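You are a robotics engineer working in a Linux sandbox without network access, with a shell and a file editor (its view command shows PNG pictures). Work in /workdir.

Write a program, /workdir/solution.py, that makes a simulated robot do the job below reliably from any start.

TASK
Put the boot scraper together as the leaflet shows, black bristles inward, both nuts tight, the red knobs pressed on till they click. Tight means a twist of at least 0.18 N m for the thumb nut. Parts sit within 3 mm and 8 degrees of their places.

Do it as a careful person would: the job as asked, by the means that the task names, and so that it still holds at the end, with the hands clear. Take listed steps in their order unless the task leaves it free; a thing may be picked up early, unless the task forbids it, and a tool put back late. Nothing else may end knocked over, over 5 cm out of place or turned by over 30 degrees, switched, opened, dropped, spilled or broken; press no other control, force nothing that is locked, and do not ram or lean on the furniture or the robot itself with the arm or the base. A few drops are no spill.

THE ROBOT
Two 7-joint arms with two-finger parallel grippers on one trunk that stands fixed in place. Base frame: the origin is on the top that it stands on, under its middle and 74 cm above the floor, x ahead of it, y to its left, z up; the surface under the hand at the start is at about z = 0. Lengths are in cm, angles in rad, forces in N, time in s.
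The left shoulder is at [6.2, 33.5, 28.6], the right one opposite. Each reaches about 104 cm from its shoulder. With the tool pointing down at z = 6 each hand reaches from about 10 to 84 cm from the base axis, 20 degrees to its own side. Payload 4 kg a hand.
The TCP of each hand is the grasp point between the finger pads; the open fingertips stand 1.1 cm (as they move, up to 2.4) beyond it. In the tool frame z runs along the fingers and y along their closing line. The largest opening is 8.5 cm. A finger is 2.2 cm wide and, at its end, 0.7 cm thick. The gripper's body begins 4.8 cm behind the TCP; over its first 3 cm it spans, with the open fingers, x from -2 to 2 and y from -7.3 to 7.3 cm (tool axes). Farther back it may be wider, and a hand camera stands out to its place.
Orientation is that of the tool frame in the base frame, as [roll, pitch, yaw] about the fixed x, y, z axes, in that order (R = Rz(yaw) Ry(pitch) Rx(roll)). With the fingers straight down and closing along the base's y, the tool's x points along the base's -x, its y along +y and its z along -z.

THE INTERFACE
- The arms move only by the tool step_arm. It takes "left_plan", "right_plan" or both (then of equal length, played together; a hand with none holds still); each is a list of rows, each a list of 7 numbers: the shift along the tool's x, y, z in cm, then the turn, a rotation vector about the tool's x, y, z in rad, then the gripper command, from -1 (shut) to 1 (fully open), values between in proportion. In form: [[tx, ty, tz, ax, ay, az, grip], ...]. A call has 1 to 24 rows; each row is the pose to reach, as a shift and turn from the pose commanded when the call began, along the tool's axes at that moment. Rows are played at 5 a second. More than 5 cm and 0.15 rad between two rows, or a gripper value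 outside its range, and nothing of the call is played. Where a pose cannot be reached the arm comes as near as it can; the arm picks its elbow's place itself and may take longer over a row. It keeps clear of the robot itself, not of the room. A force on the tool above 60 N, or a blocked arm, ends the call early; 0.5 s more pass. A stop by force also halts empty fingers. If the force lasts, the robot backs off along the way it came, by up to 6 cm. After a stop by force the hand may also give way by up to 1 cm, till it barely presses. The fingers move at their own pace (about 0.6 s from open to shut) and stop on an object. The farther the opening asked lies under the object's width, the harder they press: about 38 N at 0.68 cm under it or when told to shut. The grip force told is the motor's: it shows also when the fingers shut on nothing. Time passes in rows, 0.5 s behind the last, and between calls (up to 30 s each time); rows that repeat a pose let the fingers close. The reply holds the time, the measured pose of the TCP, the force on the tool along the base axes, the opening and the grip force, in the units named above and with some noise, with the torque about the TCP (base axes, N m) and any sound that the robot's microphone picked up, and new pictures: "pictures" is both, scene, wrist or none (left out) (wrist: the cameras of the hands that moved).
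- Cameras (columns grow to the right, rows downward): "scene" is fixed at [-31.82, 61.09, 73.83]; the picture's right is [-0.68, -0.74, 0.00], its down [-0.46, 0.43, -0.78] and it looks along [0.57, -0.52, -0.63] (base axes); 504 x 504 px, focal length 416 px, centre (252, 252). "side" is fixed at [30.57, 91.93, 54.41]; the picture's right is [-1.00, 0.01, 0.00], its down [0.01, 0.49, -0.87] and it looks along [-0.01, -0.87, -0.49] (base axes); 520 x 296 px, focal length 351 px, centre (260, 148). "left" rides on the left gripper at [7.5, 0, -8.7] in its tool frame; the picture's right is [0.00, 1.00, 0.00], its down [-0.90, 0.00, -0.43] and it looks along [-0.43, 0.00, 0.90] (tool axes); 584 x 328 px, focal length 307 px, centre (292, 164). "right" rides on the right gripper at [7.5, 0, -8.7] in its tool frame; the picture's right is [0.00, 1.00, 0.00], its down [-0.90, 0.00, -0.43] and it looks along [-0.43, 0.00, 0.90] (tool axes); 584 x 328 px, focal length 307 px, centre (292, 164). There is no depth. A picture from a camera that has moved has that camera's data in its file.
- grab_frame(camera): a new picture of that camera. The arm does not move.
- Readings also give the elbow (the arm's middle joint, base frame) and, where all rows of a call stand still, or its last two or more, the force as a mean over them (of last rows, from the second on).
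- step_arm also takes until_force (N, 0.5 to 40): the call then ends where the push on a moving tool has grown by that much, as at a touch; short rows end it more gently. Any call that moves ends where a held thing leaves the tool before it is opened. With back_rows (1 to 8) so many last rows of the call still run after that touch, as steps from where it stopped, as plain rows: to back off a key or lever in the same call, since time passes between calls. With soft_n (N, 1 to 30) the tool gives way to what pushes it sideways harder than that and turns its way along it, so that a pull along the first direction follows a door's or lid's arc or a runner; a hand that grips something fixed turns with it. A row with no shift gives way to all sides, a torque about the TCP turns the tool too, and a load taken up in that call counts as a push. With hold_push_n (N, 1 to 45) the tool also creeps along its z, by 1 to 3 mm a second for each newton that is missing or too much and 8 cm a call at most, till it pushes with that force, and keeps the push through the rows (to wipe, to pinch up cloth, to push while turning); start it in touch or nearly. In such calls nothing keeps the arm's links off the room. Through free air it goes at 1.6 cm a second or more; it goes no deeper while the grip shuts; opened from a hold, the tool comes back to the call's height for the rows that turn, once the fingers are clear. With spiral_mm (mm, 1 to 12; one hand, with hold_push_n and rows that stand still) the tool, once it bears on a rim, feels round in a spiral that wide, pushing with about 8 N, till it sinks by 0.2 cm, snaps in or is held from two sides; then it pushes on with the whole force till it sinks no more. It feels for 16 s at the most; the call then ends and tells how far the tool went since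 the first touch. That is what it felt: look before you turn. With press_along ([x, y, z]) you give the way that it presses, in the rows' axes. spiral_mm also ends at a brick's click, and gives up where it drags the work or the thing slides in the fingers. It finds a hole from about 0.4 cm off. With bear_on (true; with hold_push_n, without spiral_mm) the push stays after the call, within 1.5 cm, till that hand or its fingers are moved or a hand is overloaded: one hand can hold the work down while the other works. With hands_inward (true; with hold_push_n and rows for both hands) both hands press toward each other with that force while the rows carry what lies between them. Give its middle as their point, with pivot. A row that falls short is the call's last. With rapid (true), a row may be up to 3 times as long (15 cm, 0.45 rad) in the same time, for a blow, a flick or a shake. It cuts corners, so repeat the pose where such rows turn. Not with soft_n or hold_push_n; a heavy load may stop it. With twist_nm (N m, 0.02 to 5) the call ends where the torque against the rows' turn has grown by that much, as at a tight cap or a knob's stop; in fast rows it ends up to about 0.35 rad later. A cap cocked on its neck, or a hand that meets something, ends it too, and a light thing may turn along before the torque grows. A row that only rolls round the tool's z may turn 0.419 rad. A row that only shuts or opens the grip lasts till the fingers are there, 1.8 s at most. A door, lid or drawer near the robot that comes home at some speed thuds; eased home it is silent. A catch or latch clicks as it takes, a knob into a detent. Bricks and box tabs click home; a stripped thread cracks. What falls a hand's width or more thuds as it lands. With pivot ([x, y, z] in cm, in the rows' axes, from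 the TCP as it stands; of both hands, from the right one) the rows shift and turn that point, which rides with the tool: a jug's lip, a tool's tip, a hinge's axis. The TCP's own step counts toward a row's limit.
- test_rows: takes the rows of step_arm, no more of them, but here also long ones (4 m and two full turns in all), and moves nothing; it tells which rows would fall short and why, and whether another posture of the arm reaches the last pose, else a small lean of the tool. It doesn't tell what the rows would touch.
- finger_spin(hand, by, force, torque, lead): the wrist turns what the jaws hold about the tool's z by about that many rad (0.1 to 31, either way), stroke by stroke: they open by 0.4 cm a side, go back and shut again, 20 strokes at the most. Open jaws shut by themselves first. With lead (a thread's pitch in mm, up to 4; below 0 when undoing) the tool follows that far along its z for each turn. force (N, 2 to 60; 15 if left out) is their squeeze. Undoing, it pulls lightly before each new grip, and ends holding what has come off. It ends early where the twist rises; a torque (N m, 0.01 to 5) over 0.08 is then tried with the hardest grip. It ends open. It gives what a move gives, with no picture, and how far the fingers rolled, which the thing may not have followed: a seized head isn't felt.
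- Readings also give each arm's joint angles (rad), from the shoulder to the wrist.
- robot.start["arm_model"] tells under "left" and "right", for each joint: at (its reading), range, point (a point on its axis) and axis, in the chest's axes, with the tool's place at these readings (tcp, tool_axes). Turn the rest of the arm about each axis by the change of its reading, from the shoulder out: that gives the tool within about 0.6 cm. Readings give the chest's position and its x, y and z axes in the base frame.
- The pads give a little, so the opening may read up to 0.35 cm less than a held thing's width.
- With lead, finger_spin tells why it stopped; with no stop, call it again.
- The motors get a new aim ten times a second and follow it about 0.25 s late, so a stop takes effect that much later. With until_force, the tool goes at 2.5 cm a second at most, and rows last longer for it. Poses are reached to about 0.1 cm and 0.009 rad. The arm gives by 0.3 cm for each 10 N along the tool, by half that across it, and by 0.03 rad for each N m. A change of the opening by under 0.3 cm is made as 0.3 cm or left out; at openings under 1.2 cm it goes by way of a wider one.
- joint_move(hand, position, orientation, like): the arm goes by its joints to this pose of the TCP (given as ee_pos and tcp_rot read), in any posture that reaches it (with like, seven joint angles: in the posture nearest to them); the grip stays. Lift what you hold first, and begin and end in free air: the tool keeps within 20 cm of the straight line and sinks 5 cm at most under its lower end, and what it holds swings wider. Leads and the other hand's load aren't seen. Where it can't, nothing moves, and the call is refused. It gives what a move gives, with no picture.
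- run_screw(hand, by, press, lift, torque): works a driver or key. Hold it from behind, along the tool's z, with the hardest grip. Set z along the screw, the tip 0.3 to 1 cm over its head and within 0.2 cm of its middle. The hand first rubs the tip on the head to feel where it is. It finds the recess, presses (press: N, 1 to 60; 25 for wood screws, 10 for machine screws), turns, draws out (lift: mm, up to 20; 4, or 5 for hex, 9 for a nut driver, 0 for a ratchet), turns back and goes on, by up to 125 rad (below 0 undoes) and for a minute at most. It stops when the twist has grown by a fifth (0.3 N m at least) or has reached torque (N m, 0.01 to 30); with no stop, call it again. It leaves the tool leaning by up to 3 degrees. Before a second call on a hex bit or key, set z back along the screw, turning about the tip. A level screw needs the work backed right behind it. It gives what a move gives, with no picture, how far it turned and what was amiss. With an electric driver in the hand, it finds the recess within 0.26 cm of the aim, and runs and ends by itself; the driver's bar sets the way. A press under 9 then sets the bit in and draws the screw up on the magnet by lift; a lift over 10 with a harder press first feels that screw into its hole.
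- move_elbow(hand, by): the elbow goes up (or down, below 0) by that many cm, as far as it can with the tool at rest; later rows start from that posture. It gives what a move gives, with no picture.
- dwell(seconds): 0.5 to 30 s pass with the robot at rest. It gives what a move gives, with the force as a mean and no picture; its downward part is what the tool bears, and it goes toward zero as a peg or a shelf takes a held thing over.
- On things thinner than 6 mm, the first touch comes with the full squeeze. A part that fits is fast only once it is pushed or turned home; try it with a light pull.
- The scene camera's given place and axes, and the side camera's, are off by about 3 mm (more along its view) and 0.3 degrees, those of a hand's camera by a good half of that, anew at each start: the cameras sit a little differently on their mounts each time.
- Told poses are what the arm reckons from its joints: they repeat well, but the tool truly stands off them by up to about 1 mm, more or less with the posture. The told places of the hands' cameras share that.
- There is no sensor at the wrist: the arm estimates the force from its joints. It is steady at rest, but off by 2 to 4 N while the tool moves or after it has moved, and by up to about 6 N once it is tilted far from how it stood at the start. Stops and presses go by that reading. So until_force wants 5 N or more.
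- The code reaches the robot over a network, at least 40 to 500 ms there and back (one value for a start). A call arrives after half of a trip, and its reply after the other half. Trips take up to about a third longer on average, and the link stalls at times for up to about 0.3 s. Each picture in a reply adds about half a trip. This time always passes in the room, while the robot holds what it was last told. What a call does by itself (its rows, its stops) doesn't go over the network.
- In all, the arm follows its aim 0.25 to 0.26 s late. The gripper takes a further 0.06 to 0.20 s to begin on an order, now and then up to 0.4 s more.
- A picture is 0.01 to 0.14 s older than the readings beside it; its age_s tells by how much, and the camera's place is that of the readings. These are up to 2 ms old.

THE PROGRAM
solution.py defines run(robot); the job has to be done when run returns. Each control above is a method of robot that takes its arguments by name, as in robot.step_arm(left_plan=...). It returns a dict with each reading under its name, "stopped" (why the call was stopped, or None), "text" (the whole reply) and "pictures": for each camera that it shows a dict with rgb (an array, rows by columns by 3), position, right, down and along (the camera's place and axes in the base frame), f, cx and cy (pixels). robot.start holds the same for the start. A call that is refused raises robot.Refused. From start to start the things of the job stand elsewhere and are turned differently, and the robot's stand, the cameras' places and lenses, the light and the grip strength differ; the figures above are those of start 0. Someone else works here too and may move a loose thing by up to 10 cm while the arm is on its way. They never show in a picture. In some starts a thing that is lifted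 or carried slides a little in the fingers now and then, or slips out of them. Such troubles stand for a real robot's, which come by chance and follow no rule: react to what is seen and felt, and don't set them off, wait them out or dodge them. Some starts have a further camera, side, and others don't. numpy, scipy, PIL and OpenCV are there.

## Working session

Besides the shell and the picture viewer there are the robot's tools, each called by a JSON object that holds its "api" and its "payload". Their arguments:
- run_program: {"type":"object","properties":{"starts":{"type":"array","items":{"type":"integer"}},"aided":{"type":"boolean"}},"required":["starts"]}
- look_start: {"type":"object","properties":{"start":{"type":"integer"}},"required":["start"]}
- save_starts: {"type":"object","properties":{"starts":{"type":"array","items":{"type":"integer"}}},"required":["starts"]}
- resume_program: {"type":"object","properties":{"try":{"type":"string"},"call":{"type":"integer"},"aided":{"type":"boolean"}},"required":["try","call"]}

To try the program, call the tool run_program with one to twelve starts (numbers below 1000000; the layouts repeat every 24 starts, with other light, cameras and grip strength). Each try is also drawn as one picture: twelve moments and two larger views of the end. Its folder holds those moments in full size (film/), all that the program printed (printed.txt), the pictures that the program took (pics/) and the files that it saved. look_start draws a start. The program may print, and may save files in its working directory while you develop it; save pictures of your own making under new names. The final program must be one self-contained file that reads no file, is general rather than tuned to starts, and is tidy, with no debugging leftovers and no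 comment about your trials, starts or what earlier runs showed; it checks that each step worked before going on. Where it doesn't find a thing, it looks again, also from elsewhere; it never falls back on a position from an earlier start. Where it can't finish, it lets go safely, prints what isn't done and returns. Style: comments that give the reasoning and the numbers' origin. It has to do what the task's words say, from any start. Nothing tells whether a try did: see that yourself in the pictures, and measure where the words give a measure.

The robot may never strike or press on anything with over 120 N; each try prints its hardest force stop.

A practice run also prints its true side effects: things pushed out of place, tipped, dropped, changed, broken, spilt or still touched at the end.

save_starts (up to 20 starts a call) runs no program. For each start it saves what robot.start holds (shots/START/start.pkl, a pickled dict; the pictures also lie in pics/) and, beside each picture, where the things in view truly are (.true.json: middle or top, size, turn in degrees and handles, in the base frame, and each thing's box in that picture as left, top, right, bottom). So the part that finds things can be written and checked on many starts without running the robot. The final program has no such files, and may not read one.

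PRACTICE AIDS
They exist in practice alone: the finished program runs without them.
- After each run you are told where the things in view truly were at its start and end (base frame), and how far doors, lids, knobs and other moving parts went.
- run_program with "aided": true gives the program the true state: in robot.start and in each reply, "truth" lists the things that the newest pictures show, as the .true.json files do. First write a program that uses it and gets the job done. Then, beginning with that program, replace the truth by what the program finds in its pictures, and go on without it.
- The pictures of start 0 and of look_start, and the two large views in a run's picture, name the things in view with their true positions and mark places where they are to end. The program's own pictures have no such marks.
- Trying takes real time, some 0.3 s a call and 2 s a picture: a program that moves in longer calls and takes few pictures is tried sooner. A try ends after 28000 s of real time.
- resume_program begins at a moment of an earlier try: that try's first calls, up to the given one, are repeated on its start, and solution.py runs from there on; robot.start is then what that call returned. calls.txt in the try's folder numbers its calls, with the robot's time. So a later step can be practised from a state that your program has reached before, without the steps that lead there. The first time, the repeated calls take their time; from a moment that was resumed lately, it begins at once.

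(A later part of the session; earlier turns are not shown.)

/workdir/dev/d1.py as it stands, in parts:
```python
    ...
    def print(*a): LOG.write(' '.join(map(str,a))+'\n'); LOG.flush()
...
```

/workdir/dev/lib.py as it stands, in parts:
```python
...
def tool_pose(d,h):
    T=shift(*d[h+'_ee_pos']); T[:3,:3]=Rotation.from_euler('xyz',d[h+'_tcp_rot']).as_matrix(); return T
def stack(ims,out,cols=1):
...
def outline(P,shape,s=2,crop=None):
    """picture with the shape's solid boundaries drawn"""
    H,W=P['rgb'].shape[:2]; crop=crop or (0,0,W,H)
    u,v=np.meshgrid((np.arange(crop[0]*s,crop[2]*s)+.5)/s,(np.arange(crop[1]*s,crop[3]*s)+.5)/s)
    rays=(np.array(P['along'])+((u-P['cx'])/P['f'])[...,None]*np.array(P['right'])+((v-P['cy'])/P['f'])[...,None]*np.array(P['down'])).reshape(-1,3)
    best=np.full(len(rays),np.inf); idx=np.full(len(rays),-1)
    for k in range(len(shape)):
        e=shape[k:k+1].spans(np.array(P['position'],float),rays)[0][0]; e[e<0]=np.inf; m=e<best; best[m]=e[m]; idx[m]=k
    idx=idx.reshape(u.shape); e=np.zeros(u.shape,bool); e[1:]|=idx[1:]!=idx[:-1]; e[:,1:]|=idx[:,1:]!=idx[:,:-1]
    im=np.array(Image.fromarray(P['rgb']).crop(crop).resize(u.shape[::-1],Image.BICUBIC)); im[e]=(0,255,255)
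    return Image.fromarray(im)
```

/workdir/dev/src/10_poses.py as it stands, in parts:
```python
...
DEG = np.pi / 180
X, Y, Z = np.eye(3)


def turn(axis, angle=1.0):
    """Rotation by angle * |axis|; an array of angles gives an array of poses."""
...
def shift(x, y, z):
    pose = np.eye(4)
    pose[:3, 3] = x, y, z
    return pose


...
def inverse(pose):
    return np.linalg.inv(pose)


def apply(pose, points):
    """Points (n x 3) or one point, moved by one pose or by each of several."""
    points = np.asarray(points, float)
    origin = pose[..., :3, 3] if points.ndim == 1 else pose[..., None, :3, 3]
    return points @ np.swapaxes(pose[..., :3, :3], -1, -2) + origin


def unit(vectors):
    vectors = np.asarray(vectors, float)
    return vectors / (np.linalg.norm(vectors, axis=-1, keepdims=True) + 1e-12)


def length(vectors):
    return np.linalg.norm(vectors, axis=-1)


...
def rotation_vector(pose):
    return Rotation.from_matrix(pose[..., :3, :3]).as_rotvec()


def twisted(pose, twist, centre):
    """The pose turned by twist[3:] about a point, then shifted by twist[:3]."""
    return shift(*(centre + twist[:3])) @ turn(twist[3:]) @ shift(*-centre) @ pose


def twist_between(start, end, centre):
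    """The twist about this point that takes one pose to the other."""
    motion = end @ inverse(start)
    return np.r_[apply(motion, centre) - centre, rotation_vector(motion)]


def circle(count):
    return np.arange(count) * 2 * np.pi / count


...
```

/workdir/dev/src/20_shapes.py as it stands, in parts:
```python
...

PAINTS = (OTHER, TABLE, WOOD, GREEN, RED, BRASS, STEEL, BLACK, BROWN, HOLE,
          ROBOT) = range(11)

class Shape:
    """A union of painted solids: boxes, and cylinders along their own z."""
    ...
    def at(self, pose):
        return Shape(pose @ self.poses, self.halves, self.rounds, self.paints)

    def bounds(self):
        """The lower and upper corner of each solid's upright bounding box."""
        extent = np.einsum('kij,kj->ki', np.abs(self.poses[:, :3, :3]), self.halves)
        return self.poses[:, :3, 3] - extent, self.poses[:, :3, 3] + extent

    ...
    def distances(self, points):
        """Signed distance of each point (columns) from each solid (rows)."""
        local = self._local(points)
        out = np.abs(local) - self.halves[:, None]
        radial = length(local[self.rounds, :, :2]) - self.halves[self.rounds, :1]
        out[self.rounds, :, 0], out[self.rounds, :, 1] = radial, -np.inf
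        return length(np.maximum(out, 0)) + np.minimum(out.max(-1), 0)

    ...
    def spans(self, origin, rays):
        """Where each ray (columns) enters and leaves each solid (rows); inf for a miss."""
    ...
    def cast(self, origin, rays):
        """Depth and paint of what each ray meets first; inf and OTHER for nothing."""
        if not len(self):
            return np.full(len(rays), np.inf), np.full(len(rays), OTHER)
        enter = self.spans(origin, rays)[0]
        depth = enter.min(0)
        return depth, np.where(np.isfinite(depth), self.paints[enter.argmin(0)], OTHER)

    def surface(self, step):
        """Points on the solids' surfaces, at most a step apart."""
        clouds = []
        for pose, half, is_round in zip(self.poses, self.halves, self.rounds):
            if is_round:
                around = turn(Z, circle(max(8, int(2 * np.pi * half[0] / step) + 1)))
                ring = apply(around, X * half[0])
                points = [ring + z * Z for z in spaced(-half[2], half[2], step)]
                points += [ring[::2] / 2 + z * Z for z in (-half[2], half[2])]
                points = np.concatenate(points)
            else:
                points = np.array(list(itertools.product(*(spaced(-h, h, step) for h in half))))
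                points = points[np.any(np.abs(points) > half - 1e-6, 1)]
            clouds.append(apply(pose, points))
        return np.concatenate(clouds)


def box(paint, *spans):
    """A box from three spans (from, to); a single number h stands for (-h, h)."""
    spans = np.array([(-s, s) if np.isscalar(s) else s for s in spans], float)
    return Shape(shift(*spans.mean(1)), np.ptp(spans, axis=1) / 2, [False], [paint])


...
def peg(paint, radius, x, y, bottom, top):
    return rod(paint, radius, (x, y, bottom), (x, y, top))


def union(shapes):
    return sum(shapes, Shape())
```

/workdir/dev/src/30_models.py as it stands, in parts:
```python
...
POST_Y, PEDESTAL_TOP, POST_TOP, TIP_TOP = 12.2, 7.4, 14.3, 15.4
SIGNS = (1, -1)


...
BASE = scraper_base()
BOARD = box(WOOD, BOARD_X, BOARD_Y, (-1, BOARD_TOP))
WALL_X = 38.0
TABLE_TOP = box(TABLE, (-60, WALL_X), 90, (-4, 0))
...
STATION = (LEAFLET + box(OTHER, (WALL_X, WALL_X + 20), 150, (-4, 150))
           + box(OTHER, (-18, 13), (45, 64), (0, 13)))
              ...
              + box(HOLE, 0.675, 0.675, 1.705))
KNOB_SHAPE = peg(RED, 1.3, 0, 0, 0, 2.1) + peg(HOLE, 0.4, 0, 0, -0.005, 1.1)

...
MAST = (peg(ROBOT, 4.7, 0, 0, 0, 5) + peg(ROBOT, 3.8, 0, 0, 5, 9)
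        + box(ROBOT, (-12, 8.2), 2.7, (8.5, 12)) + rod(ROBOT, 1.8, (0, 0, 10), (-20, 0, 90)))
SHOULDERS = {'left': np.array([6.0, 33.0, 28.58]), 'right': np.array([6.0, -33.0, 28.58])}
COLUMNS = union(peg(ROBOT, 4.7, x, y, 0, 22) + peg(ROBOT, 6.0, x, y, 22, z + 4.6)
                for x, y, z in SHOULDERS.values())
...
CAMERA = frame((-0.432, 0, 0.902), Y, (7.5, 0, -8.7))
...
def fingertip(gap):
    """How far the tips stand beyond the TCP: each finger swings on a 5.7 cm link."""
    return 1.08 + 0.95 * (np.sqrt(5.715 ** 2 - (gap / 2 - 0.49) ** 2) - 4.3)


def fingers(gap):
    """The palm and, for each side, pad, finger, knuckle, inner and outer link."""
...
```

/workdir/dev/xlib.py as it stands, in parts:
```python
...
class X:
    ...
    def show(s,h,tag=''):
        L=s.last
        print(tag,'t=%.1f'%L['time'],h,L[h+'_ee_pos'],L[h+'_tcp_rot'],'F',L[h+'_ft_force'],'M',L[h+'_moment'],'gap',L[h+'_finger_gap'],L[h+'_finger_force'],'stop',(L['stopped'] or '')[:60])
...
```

View /workdir/tmp/a.png

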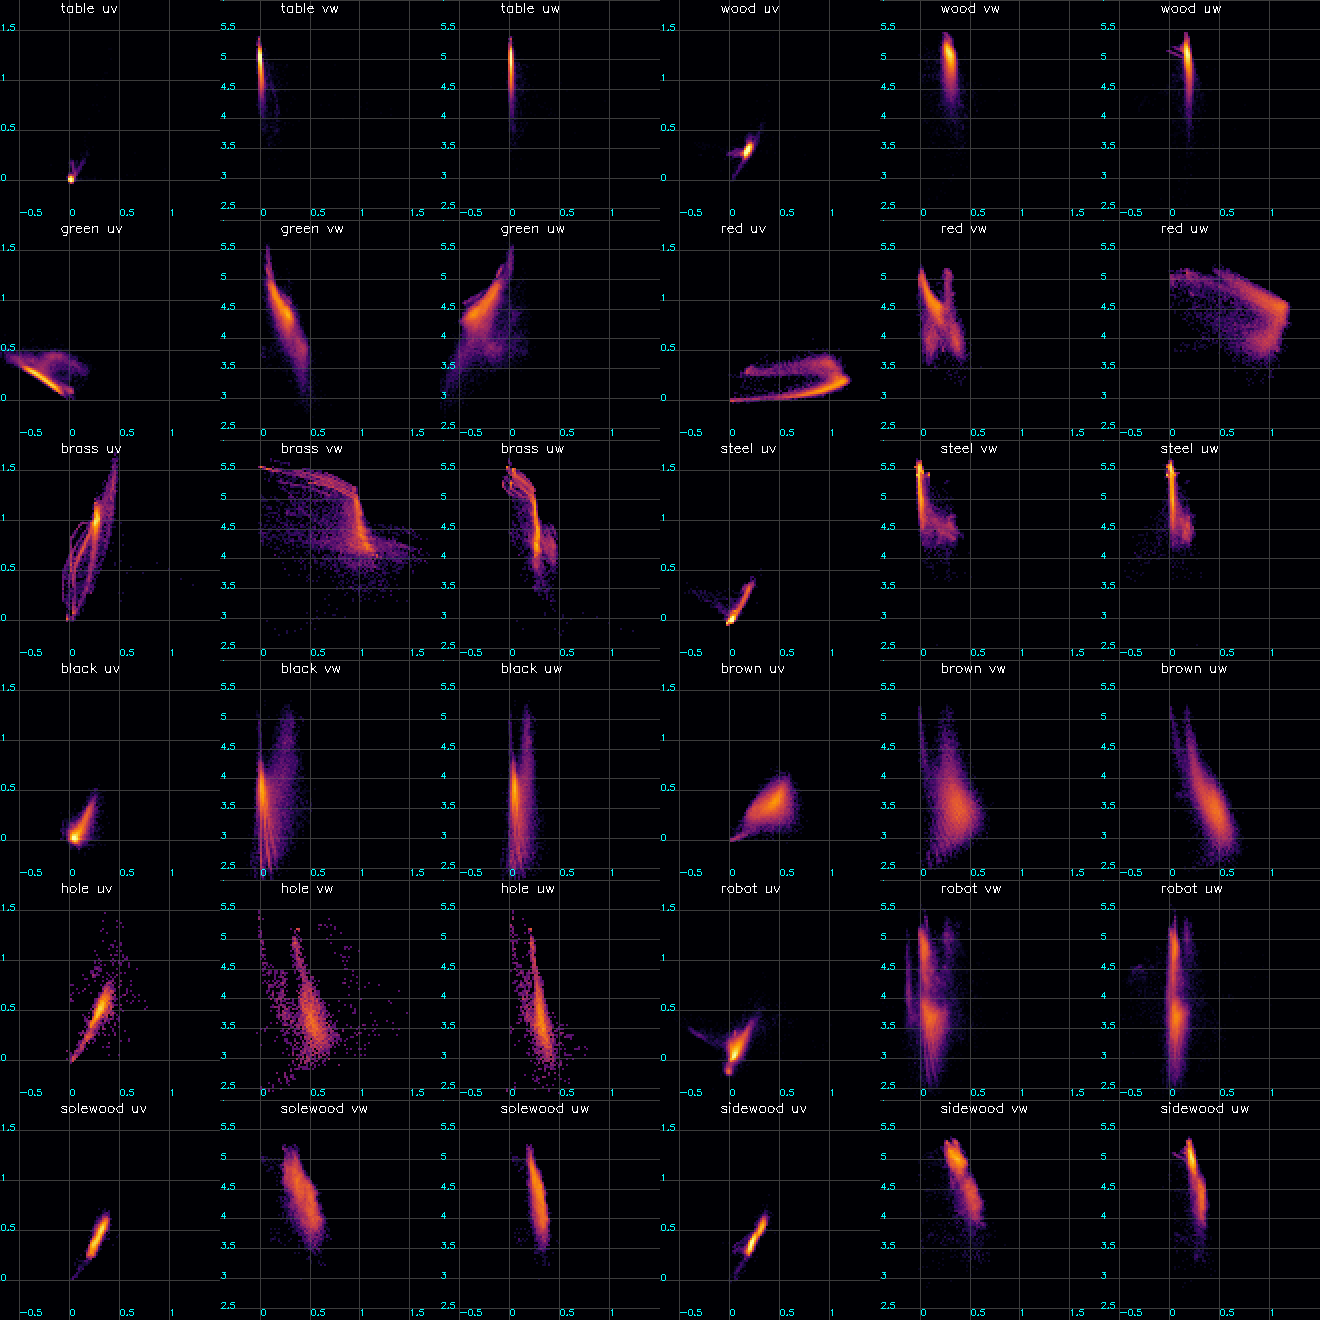

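View /workdir/tmp/b.png

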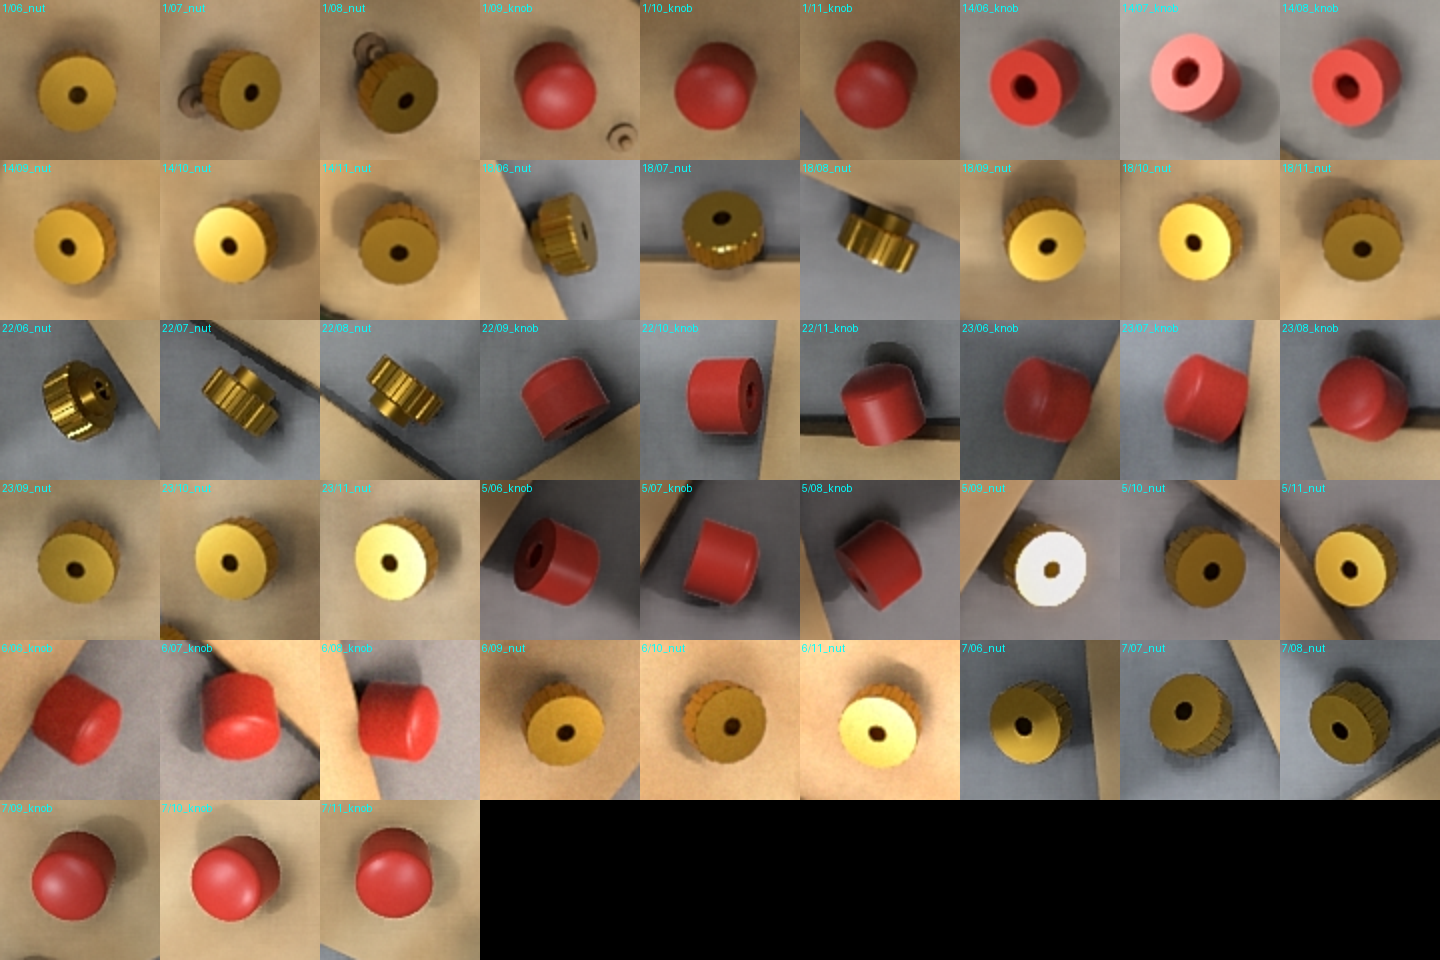

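```bash
cd /workdir/dev/src; python3 - <<'E'
s=open('20_shapes.py').read()
s=s.replace('''PAINTS = (OTHER, TABLE, WOOD, GREEN, RED, BRASS, STEEL, BLACK, BROWN, HOLE,
          ROBOT) = range(11)''','''PAINTS = (OTHER, ROBOT, TABLE, PLANK, WOOD, GREEN, RED, BRASS, STEEL, BLACK, BROWN,
          HOLE) = range(12)''')
s=s.replace('''    def surface(self, step):''','''    def corners(self):
        """The eight corners of each solid's own box."""
        return apply(self.poses, self.halves[:, None] * list(itertools.product(SIGNS, repeat=3)))

    def paint_at(self, points):
        """The paint of the last solid that holds each point; OTHER outside the shape."""
        inside = self.distances(points)[::-1] < 0
        return np.where(inside.any(0), self.paints[::-1][inside.argmax(0)], OTHER)

    def edges(self, step):
        """Samples on the edges that can show: point, direction, length and solid."""
        rows = []
        for k, (half, is_round) in enumerate(zip(self.halves, self.rounds)):
            if is_round:
                count = max(10, int(2 * np.pi * half[0] / step))
                for out, sign in itertools.product(apply(turn(Z, circle(count)), X), SIGNS):
                    rows.append((k, out * half[0] + sign * half[2] * Z, out, Z, 2 * np.pi * half[0] / count))
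                continue
            for along, a, b in ((X, Y, Z), (Y, Z, X), (Z, X, Y)):
                count = max(2, int(2 * (half @ along) / step))
                for t, s1, s2 in itertools.product((np.arange(count) + 0.5) / count * 2 - 1, SIGNS, SIGNS):
                    rows.append((k, half * (t * along + s1 * a + s2 * b), a, b, 2 * (half @ along) / count))
        solid, points, a, b, sizes = map(np.array, zip(*rows))
        points, a, b = (np.einsum('nij,nj->ni', self.poses[solid, :3, :3], v) for v in (points, a, b))
        points += self.poses[solid, :3, 3]
        # Where faces of one paint run on into each other, the four quadrants round
        # the line are alike in pairs, and no edge shows.
        p, q, r, s = (self.paint_at(points + 0.02 * (s1 * a + s2 * b)) for s1 in SIGNS for s2 in SIGNS)
        shows = ~((p == q) & (r == s) | (p == r) & (q == s)) & (np.min([p, q, r, s], 0) == OTHER)
        return points[shows], np.cross(a, b)[shows], sizes[shows], solid[shows]

    def flanks(self, eye, step):
        """Like edges(), for the lines where the cylinders' sides turn away from an eye."""
        rows = [(np.zeros((0, 3)), np.zeros((0, 3)), np.zeros(0), np.zeros(0, int))]
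        for k in np.flatnonzero(self.rounds & (self.paints != HOLE)):
            pose, (radius, _, half) = self.poses[k], self.halves[k]
            x, y, _ = (eye - pose[:3, 3]) @ pose[:3, :3]
            if np.hypot(x, y) > 1.5 * radius:
                count = max(2, int(2 * half / step))
                angles = np.arctan2(y, x) + np.repeat(SIGNS, count) * np.arccos(radius / np.hypot(x, y))
                heights = np.tile((np.arange(count) + 0.5) / count * 2 - 1, 2) * half
                points = apply(pose, np.c_[radius * np.cos(angles), radius * np.sin(angles), heights])
                rows.append((points, np.tile(pose[:3, 2], (2 * count, 1)),
                             np.full(2 * count, 2 * half / count), np.full(2 * count, k)))
        return tuple(map(np.concatenate, zip(*rows)))

    def surface(self, step):''')
open('20_shapes.py','w').write(s)
s=open('10_poses.py').read()
s=s.replace("X, Y, Z = np.eye(3)\n","X, Y, Z = np.eye(3)\nSIGNS = (1, -1)\n")
open('10_poses.py','w').write(s)
s=open('30_models.py').read()
s=s.replace("SIGNS = (1, -1)\n","").replace("BOARD = box(WOOD","BOARD = box(PLANK")
s=s.replace("KNOB_SHAPE = peg(RED, 1.3, 0, 0, 0, 2.1) + peg(HOLE, 0.4, 0, 0, -0.005, 1.1)","KNOB_SHAPE = (peg(RED, 1.3, 0, 0, 0, 1.85) + peg(RED, 0.95, 0, 0, 1.85, 2.1)\n              + peg(HOLE, 0.42, 0, 0, -0.005, 1.1))")
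open('30_models.py','w').write(s)
E
cat > 50_vision.py <<'E'

# --------------------------------------------------------------- pictures
# A pixel's colour is taken as (log r/g, log g/b, mean log), so that the camera's
# cast and exposure are an offset, which the table and the board in view reveal.
# Each paint is a mix of a few looks (lit, shaded, glaring), measured in pictures:
# share, mean colour, spread.
LOOKS = {
    TABLE: [(.8, (.01, .00, 4.95), (.03, .03, .25)), (.2, (.02, .02, 4.40), (.05, .06, .35))],
    PLANK: [(.75, (.17, .30, 5.05), (.035, .05, .2)), (.2, (.18, .33, 4.55), (.045, .07, .35)),
            (.05, (.08, .27, 5.30), (.07, .06, .15))],
    WOOD: [(.45, (.20, .33, 5.00), (.05, .07, .22)), (.5, (.30, .48, 4.30), (.06, .09, .35)),
           (.05, (.08, .28, 5.30), (.07, .07, .15))],
    GREEN: [(.6, (-.30, .26, 4.40), (.10, .08, .28)), (.2, (-.12, .12, 4.95), (.07, .06, .25)),
            (.2, (-.20, .40, 3.80), (.18, .10, .35))],
    RED: [(.5, (1.0, .17, 4.45), (.14, .10, .25)), (.25, (.90, .25, 3.95), (.15, .14, .22)),
          (.25, (.62, .10, 4.85), (.17, .10, .25))],
    BRASS: [(.55, (.27, 1.0, 4.55), (.06, .14, .40)), (.25, (.35, 1.12, 4.10), (.10, .26, .35)),
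            (.15, (.08, .72, 5.35), (.10, .22, .20)), (.05, (.00, .08, 5.50), (.05, .12, .15))],
    STEEL: [(.7, (.01, .01, 5.20), (.04, .04, .35)), (.25, (.12, .18, 4.55), (.08, .12, .25)),
            (.05, (-.10, .15, 4.40), (.10, .10, .35))],
    BLACK: [(.7, (.04, .03, 3.50), (.06, .07, .42)), (.3, (.14, .22, 3.70), (.07, .12, .40))],
    BROWN: [(.85, (.44, .36, 3.50), (.11, .11, .35)), (.15, (.27, .25, 3.80), (.09, .12, .35))],
    HOLE: [(.7, (.28, .48, 3.50), (.15, .25, .45)), (.3, (.75, .30, 3.40), (.25, .15, .35))],
    OTHER: [(.5, (.05, .08, 4.80), (.08, .12, .50)), (.5, (.20, .30, 4.20), (.40, .40, .80))],
    ROBOT: [(.6, (.04, .05, 3.60), (.07, .10, .45)), (.4, (.03, .03, 4.90), (.05, .07, .35))],
}
COLOUR_LOW, COLOUR_STEP, COLOUR_CELLS = np.array([-0.8, -0.4, 2.3]), np.array([0.025, 0.025, 0.1]), (88, 88, 36)
SURE = 3.0  # the most that one pixel may count, as a log likelihood ratio


@functools.lru_cache(None)
def colour_table():
    """The log likelihood of each paint (rows) for each cell of colour space."""
    axes = [low + step * np.arange(n) for low, step, n in zip(COLOUR_LOW, COLOUR_STEP, COLOUR_CELLS)]
    table = np.full((len(PAINTS),) + COLOUR_CELLS, 0.05)  # any paint may look like anything, rarely
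    for paint, looks in LOOKS.items():
        for share, means, spreads in looks:
            bells = [np.exp(-0.5 * ((x - m) / s) ** 2) / (2.507 * s) for x, m, s in zip(axes, means, spreads)]
            table[paint] += share * np.einsum('i,j,k->ijk', *bells)
    return np.log(table).reshape(len(PAINTS), -1).astype(np.float32)


class View:
    """A picture with its camera, and with the depths and paints that the model expects in it."""

    def __init__(self, picture, surroundings, mount=np.eye(4)):
        self.told = shift(*picture['position'])
        self.told[:3, :3] = Rotation.from_matrix(
            np.column_stack([picture['right'], picture['down'], picture['along']])).as_matrix()
        self.pose = self.told @ mount
        self.focal, self.centre = picture['f'], np.array([picture['cx'], picture['cy']], float)
        rgb = np.asarray(picture['rgb'], np.float32) + 10  # 10 is about the noise in the dark
        self.size = np.array(rgb.shape[1::-1])
        self.tone = cv2.GaussianBlur(np.sqrt(rgb), (0, 0), 0.6)
        shape = tuple(self.size[::-1] // 2)
        self.backdrop = self.draw(surroundings, (np.full(shape, np.inf), np.full(shape, OTHER)))
        # The robot's outline is only roughly known, so 4 px round it count as hidden.
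        depth, paint = self.backdrop
        robot = ndimage.minimum_filter(np.where(paint == ROBOT, depth, np.inf), 5)
        paint[robot < depth], depth[robot < depth] = ROBOT, robot[robot < depth]

        red, green, blue = np.moveaxis(np.log(cv2.GaussianBlur(rgb, (0, 0), 0.8)), -1, 0)
        colours = np.stack([red - green, green - blue, (red + green + blue) / 3], -1)
        self.cells = self.colour_cells(colours - self.colour_cast(colours[1::2, 1::2]))

    def colour_cast(self, colours):
        """The picture's colour offset, from the pixels that should be table or board and look it."""
        offsets = np.concatenate([colours[self.backdrop[1] == paint] - LOOKS[paint][0][1]
                                  for paint in (TABLE, PLANK)])
        offsets = offsets[np.all(np.abs(offsets) < (0.15, 0.15, 0.7), 1)]
        return np.median(offsets, 0) if len(offsets) > 500 else np.zeros(3)

    @staticmethod
    def colour_cells(colours):
        index = np.moveaxis(np.rint((colours - COLOUR_LOW) / COLOUR_STEP).astype(int), -1, 0)
        return np.ravel_multi_index(tuple(index), COLOUR_CELLS, mode='clip').astype(np.int32)

    @property
    def eye(self):
        return self.pose[:3, 3]

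    def project(self, points):
        """Pixel (column, row) and depth of points."""
        local = (points - self.eye) @ self.pose[:3, :3]
        depth = np.maximum(local[..., 2], 1e-3)
        return self.centre + self.focal * local[..., :2] / depth[..., None], depth

    def rays(self, pixels):
        """Rays through pixels, so long that each advances the depth by one."""
        return (pixels - self.centre) / self.focal @ self.pose[:3, :2].T + self.pose[:3, 2]

    def shows(self, pixels, border=2):
        return np.all((pixels > border) & (pixels < self.size - border), -1)

    def read(self, image, pixels):
        """Nearest values of a map of the picture, at any resolution."""
        size = np.array(image.shape[1::-1])
        index = np.clip(pixels * size / self.size, 0, size - 1).astype(int)
        return image[index[..., 1], index[..., 0]]

    def window(self, corners):
        """The picture's pixel box (low, high) that holds these corners' hull."""
        pixels, depth = self.project(corners.reshape(-1, 3))
        if depth.max() < 1:
            return np.zeros(2), np.zeros(2)
        return np.clip(pixels.min(0), 0, self.size), np.clip(pixels.max(0), 0, self.size)

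    def draw(self, shape, onto):
        """Half-size maps of depth and paint, with a shape drawn into them."""
        depth, paint = onto[0].copy(), onto[1].copy()
        for k, corners in enumerate(shape.corners()):
            low, high = self.window(corners)
            (left, top), (right, bottom) = (low / 2).astype(int), np.ceil(high / 2).astype(int)
            area = np.s_[top:bottom, left:right]
            if depth[area].size:
                pixels = 2.0 * np.moveaxis(np.mgrid[area][::-1], 0, -1) + 1
                enter = shape[k:k + 1].spans(self.eye, self.rays(pixels.reshape(-1, 2)))[0]
                enter = enter.reshape(pixels.shape[:2])
                nearer = (enter > 0) & (enter < depth[area])
                depth[area][nearer], paint[area][nearer] = enter[nearer], shape.paints[k]
        return depth, paint

    def odds(self, paint, rival, pixels):
        """How much better one paint explains these pixels than another does."""
        cells = self.read(self.cells, pixels)
        return np.clip(colour_table()[paint, cells] - colour_table()[rival, cells], -SURE, SURE)


class Sight:
    """A view together with everything known in it but the thing that is looked for."""

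    def __init__(self, view, others=Shape()):
        self.view = view
        self.depth, self.paint = view.draw(others, view.backdrop)

    def unhidden(self, pixels, depth):
        """Whether these points should show. Things touch what they lie on, hence the 0.7 cm."""
        slack = np.where(self.view.read(self.paint, pixels) == ROBOT, 0.0, 0.7)
        return self.view.shows(pixels) & (depth < self.view.read(self.depth, pixels) + slack)

    def cover(self, shape):
        """Per pixel that a shape would cover: its paint, the odds for it, and the area in px."""
        low, high = self.view.window(shape.corners())
        step = max(1.0, np.sqrt(np.prod(high - low) / 4000))
        pixels = np.stack(np.meshgrid(*(np.arange(int(a) + 0.5, b, step) for a, b in zip(low, high))), -1)
        pixels = pixels.reshape(-1, 2)
        depth, paint = shape.cast(self.view.eye, self.view.rays(pixels))
        seen = self.unhidden(pixels, depth) & np.isfinite(depth)
        pixels, paint = pixels[seen], paint[seen]
        return paint, self.view.odds(paint, self.view.read(self.paint, pixels), pixels), step ** 2


class Outline:
    """A shape's edges, to be matched to pictures."""

    def __init__(self, shape, step):
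        self.shape, self.step = shape, step
        self.samples = shape.edges(step)
        low, high = shape.bounds()
        self.middle = (low.min(0) + high.max(0)) / 2
        self.radius = length(high.max(0) - self.middle)

    def expected(self, pose, sight):
        """The edge samples that should show, as points, pixels, normals, lengths in px,
        and the paints before and beyond each."""
        view, shape = sight.view, self.shape.at(pose)
        flanks = self.shape.flanks(apply(inverse(pose), view.eye), self.step)
        points, directions, sizes, _ = map(np.concatenate, zip(self.samples, flanks))
        points = apply(pose, points)
        pixels, depth = view.project(points)
        tangents = view.project(points + (directions * sizes[:, None]) @ pose[:3, :3].T)[0] - pixels
        keep = sight.unhidden(pixels, depth) & (length(tangents) > 0.5)
        keep[keep] = shape.cast(view.eye, view.rays(pixels[keep]))[0] > depth[keep] - 0.06
        points, pixels, tangents = points[keep], pixels[keep], tangents[keep]
        normals = unit(tangents[:, ::-1] * (1, -1))
        beside = np.concatenate([pixels - 1.2 * normals, pixels + 1.2 * normals])
        depth, paints = shape.cast(view.eye, view.rays(beside))
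        paints = np.where(np.isfinite(depth), paints, view.read(sight.paint, beside)).reshape(2, -1)
        return points, pixels, normals, length(tangents), paints

    def measure(self, pose, sight, reach):
        """Looks for each edge sample within a reach (cm) across itself.

        The edge is where the tone steps most and the two paints part best. Returned:
        the points, how their pixels move across the edge per cm, the offsets found (px),
        how distinct each is (0 to 1), the lengths (px) and the expected scatter (px).
        """
        view = sight.view
        points, pixels, normals, sizes, paints = self.expected(pose, sight)
        if not len(points):
            return points, points, sizes, sizes, sizes, sizes
        depth = view.project(points)[1]
        scale = view.focal / depth
        width = np.clip(reach * scale, 1.5, 22)[:, None]
        steps = np.arange(-np.ceil(width.max()) - 1.5, np.ceil(width.max()) + 2, 0.5)
        lines = pixels[:, None] + steps[:, None] * normals[:, None]
        aside = normals[:, None, ::-1] * (1, -1) * np.clip(sizes / 3, 0.5, 2)[:, None, None]
        tone, odds = 0, 0
        for line in (lines - aside, lines, lines + aside):
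            tone += cv2.remap(view.tone, (line - 0.5).astype(np.float32), None, cv2.INTER_LINEAR,
                              borderMode=cv2.BORDER_REPLICATE) / 3
            odds += view.odds(paints[0, :, None], paints[1, :, None], line) / 3
        slope = length(tone[:, 2:] - tone[:, :-2])
        parting = (np.cumsum(odds, 1) - odds / 2)[:, 1:-1] / (2 * SURE)
        steps = steps[1:-1]
        merit = 0.7 * parting + 2.0 * np.sqrt(slope) - 1.5 * (steps / width) ** 2
        merit[np.abs(steps) > width] = -np.inf
        # The steepest place within a pixel of the best one, to a fraction by a parabola.
        rows, best = np.arange(len(points)), merit.argmax(1)
        best = np.where(np.abs(steps - steps[best, None]) <= 1, slope, -1).argmax(1).clip(1, len(steps) - 2)
        before, peak, after = (slope[rows, best + i] for i in (-1, 0, 1))
        offsets = steps[best] + np.clip(0.25 * (after - before) / np.maximum(2 * peak - before - after, 1e-3),
                                        -0.25, 0.25)
        distinct = np.clip((peak - 0.12) / 0.5, 0, 1) * (np.abs(offsets) < width[:, 0] + 0.6)
        # Bristles are ragged by 1.2 mm; other edges are as true as their bevels.
        ragged = np.isin(paints, (BLACK, BROWN)).any(0)
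        scatter = 0.45 + np.where(ragged, 0.12, 0.012) * scale
        across = normals @ view.pose[:3, :2].T
        along = np.sum(normals * (pixels - view.centre), 1)[:, None] / view.focal * view.pose[:3, 2]
        return points, (across - along) * scale[:, None], offsets, distinct, sizes, scatter

    def fit(self, pose, sights, reaches, prior=None):
        """Moves the pose onto the edges seen, searching less widely each round.

        A prior is (pose, information matrix of a twist about the shape's middle).
        """
        for reach in reaches:
            centre = apply(pose, self.middle)
            found = [self.measure(pose, sight, reach) for sight in sights]
            points, gains, offsets, distinct, sizes, scatter = map(np.concatenate, zip(*found))
            slopes = np.c_[gains, np.cross(points - centre, gains)]
            # Neighbouring pixels err alike, so 6 px of edge count as one reading.
            weights = distinct * np.minimum(sizes / 6, 1) / scatter ** 2
            tolerance = 1.5 * scatter + 0.3 * reach * length(gains)
            damping = np.diag(np.repeat([1, self.radius ** 2], 3)) / reach ** 2
            pull, information = np.zeros(6), np.zeros((6, 6))
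            if prior is not None:
                information = prior[1]
                pull = information @ twist_between(pose, prior[0], centre)
            twist = np.zeros(6)
            for _ in range(4):
                robust = weights / (1 + ((offsets - slopes @ twist) / tolerance) ** 2) ** 2
                twist = np.linalg.solve(slopes.T * robust @ slopes + damping + information,
                                        slopes.T * robust @ offsets + pull)
            pose = twisted(pose, twist, centre)
        return pose

    def support(self, pose, sight):
        """The length (px) of the edges that should show, and of those that do, in their place."""
        _, _, offsets, distinct, sizes, scatter = self.measure(pose, sight, 0.3)
        return sizes.sum(), np.sum(sizes * distinct * np.exp(-0.5 * (offsets / (1.5 * scatter)) ** 2))


def belief(pose, shifts, turns, axes=np.eye(3)):
    """A prior for Outline.fit, from standard deviations along and about three axes."""
    information = np.zeros((6, 6))
    information[:3, :3] = axes / np.square(shifts) @ axes.T
    information[3:, 3:] = axes / np.square(turns) @ axes.T
    return pose, information

E
cd /workdir; cat >> dev/lib.py <<'E'
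def load(f):
    P=pickle.load(open(f,'rb')); P['name']=f.split('runs/')[-1][:-4]; return P
def static(P,B=None):
    B=P['B'] if B is None else B
    return (TABLE_TOP+BOARD+STATION).at(B)+MAST+COLUMNS
def own(P): return fingers(min(8.5,P['read'][P['side']+'_finger_gap'])).at(tool_pose(P['read'],P['side']))
def show_fit(P,view,items,s=3,pad=14,crop=None):
    """items: (outline,pose,sight)"""
    I=Image.fromarray(P['rgb']).resize((584*s,328*s),Image.BICUBIC); d=ImageDraw.Draw(I); U=[]
    for o,pose,sight in items:
        pts,g,off,dis,sz,sc=o.measure(pose,sight,0.3); uv=view.project(pts)[0]; U.append(uv)
        for p,k,e in zip(uv*s,dis,np.abs(off)/sc): d.ellipse([p[0]-1,p[1]-1,p[0]+1,p[1]+1],fill=(0,255,255) if k>.3 and e<2 else (255,0,255))
    if crop is None:
        u=np.concatenate(U) if U else np.zeros((0,2))
        crop=(*np.clip(u.min(0)-pad,0,[584,328]),*np.clip(u.max(0)+pad,0,[584,328])) if len(u) else (0,0,20,20)
    I=I.crop(tuple(int(c*s) for c in crop)); ImageDraw.Draw(I).text((1,1),P.get('name','')[9:],fill=(255,255,0)); return I
E
cat > tmp/t2.py <<'E'
# finger calibration: scatter per start, and base fit per view with and without it
import sys,time; sys.path.insert(0,'/workdir/dev')
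from lib import *
def pads(gap,inner=0,thick=.7,half=1.1,tip=0,ln=3.75):
    t=fingertip(gap)+tip; y=gap/2+inner
    return union(box(ROBOT,half,(s*y,s*(y+thick)),(t-ln,t)) for s in SIGNS)
PO=Outline(pads(8.5),0.25); BO=Outline(BASE,0.6); ims=[]
for run in sorted(glob.glob('/workdir/runs/012_*'))[:4]:
    Ps=[load(f) for f in sorted(glob.glob(run+'/*.pkl'))]
    for h in SHOULDERS:
        E=[]
        for P in [P for P in Ps if P['side']==h][:5]:
            T=tool_pose(P['read'],h); v=View(P,static(P)+BASE.at(P['B'])); s=Sight(v)
            t=time.time(); p=PO.fit(T,[s],(.4,.3,.2,.1,.1),belief(T,[.3]*3,[1e-3]*3)); 
            E.append((inverse(T)@p)[:3,3])
            if len(E)==1: ims.append(show_fit(P,v,[(PO,p,s)],3))
        if E: print(run[-8:],h,np.mean(E,0),np.std(E,0),P['read'][h+'_finger_gap'],(inverse(T)@v.told)[:3,3],rotation_vector(inverse(T@CAMERA)@v.told),v.focal)
stack(ims[:5],'/workdir/tmp/a.png',1)
E
python3 tmp/t2.py
```

```text
2_start1 right [-0.126 -0.182  0.184] [0.029 0.022 0.032] 8.52 [ 7.524 -0.065 -8.649] [-0.001  0.002  0.   ] 307.4
_start14 left [ 0.131 -0.004  0.113] [0.055 0.044 0.029] 8.51 [ 7.513 -0.046 -8.677] [ 0.002  0.    -0.003] 307.4
_start14 right [0.166 0.015 0.149] [0.06  0.008 0.029] 8.51 [ 7.563  0.035 -8.706] [ 0.     0.002 -0.001] 307.4
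_start18 left [0.306 0.112 0.097] [0.059 0.024 0.03 ] 8.5 [ 7.508 -0.    -8.656] [ 0.003  0.001 -0.   ] 307.4
_start18 right [0.172 0.043 0.042] [0.035 0.003 0.022] 8.5 [ 7.499  0.063 -8.699] [ 0.001 -0.001 -0.002] 307.4
_start22 left [ 0.225  0.054 -0.26 ] [0.073 0.019 0.012] 8.5 [ 7.505 -0.045 -8.682] [ 0.004 -0.     0.001] 307.4
_start22 right [0.114 0.129 0.327] [0.086 0.022 0.25 ] 8.5 [ 7.495 -0.025 -8.706] [-0.     0.001  0.002] 307.4
```

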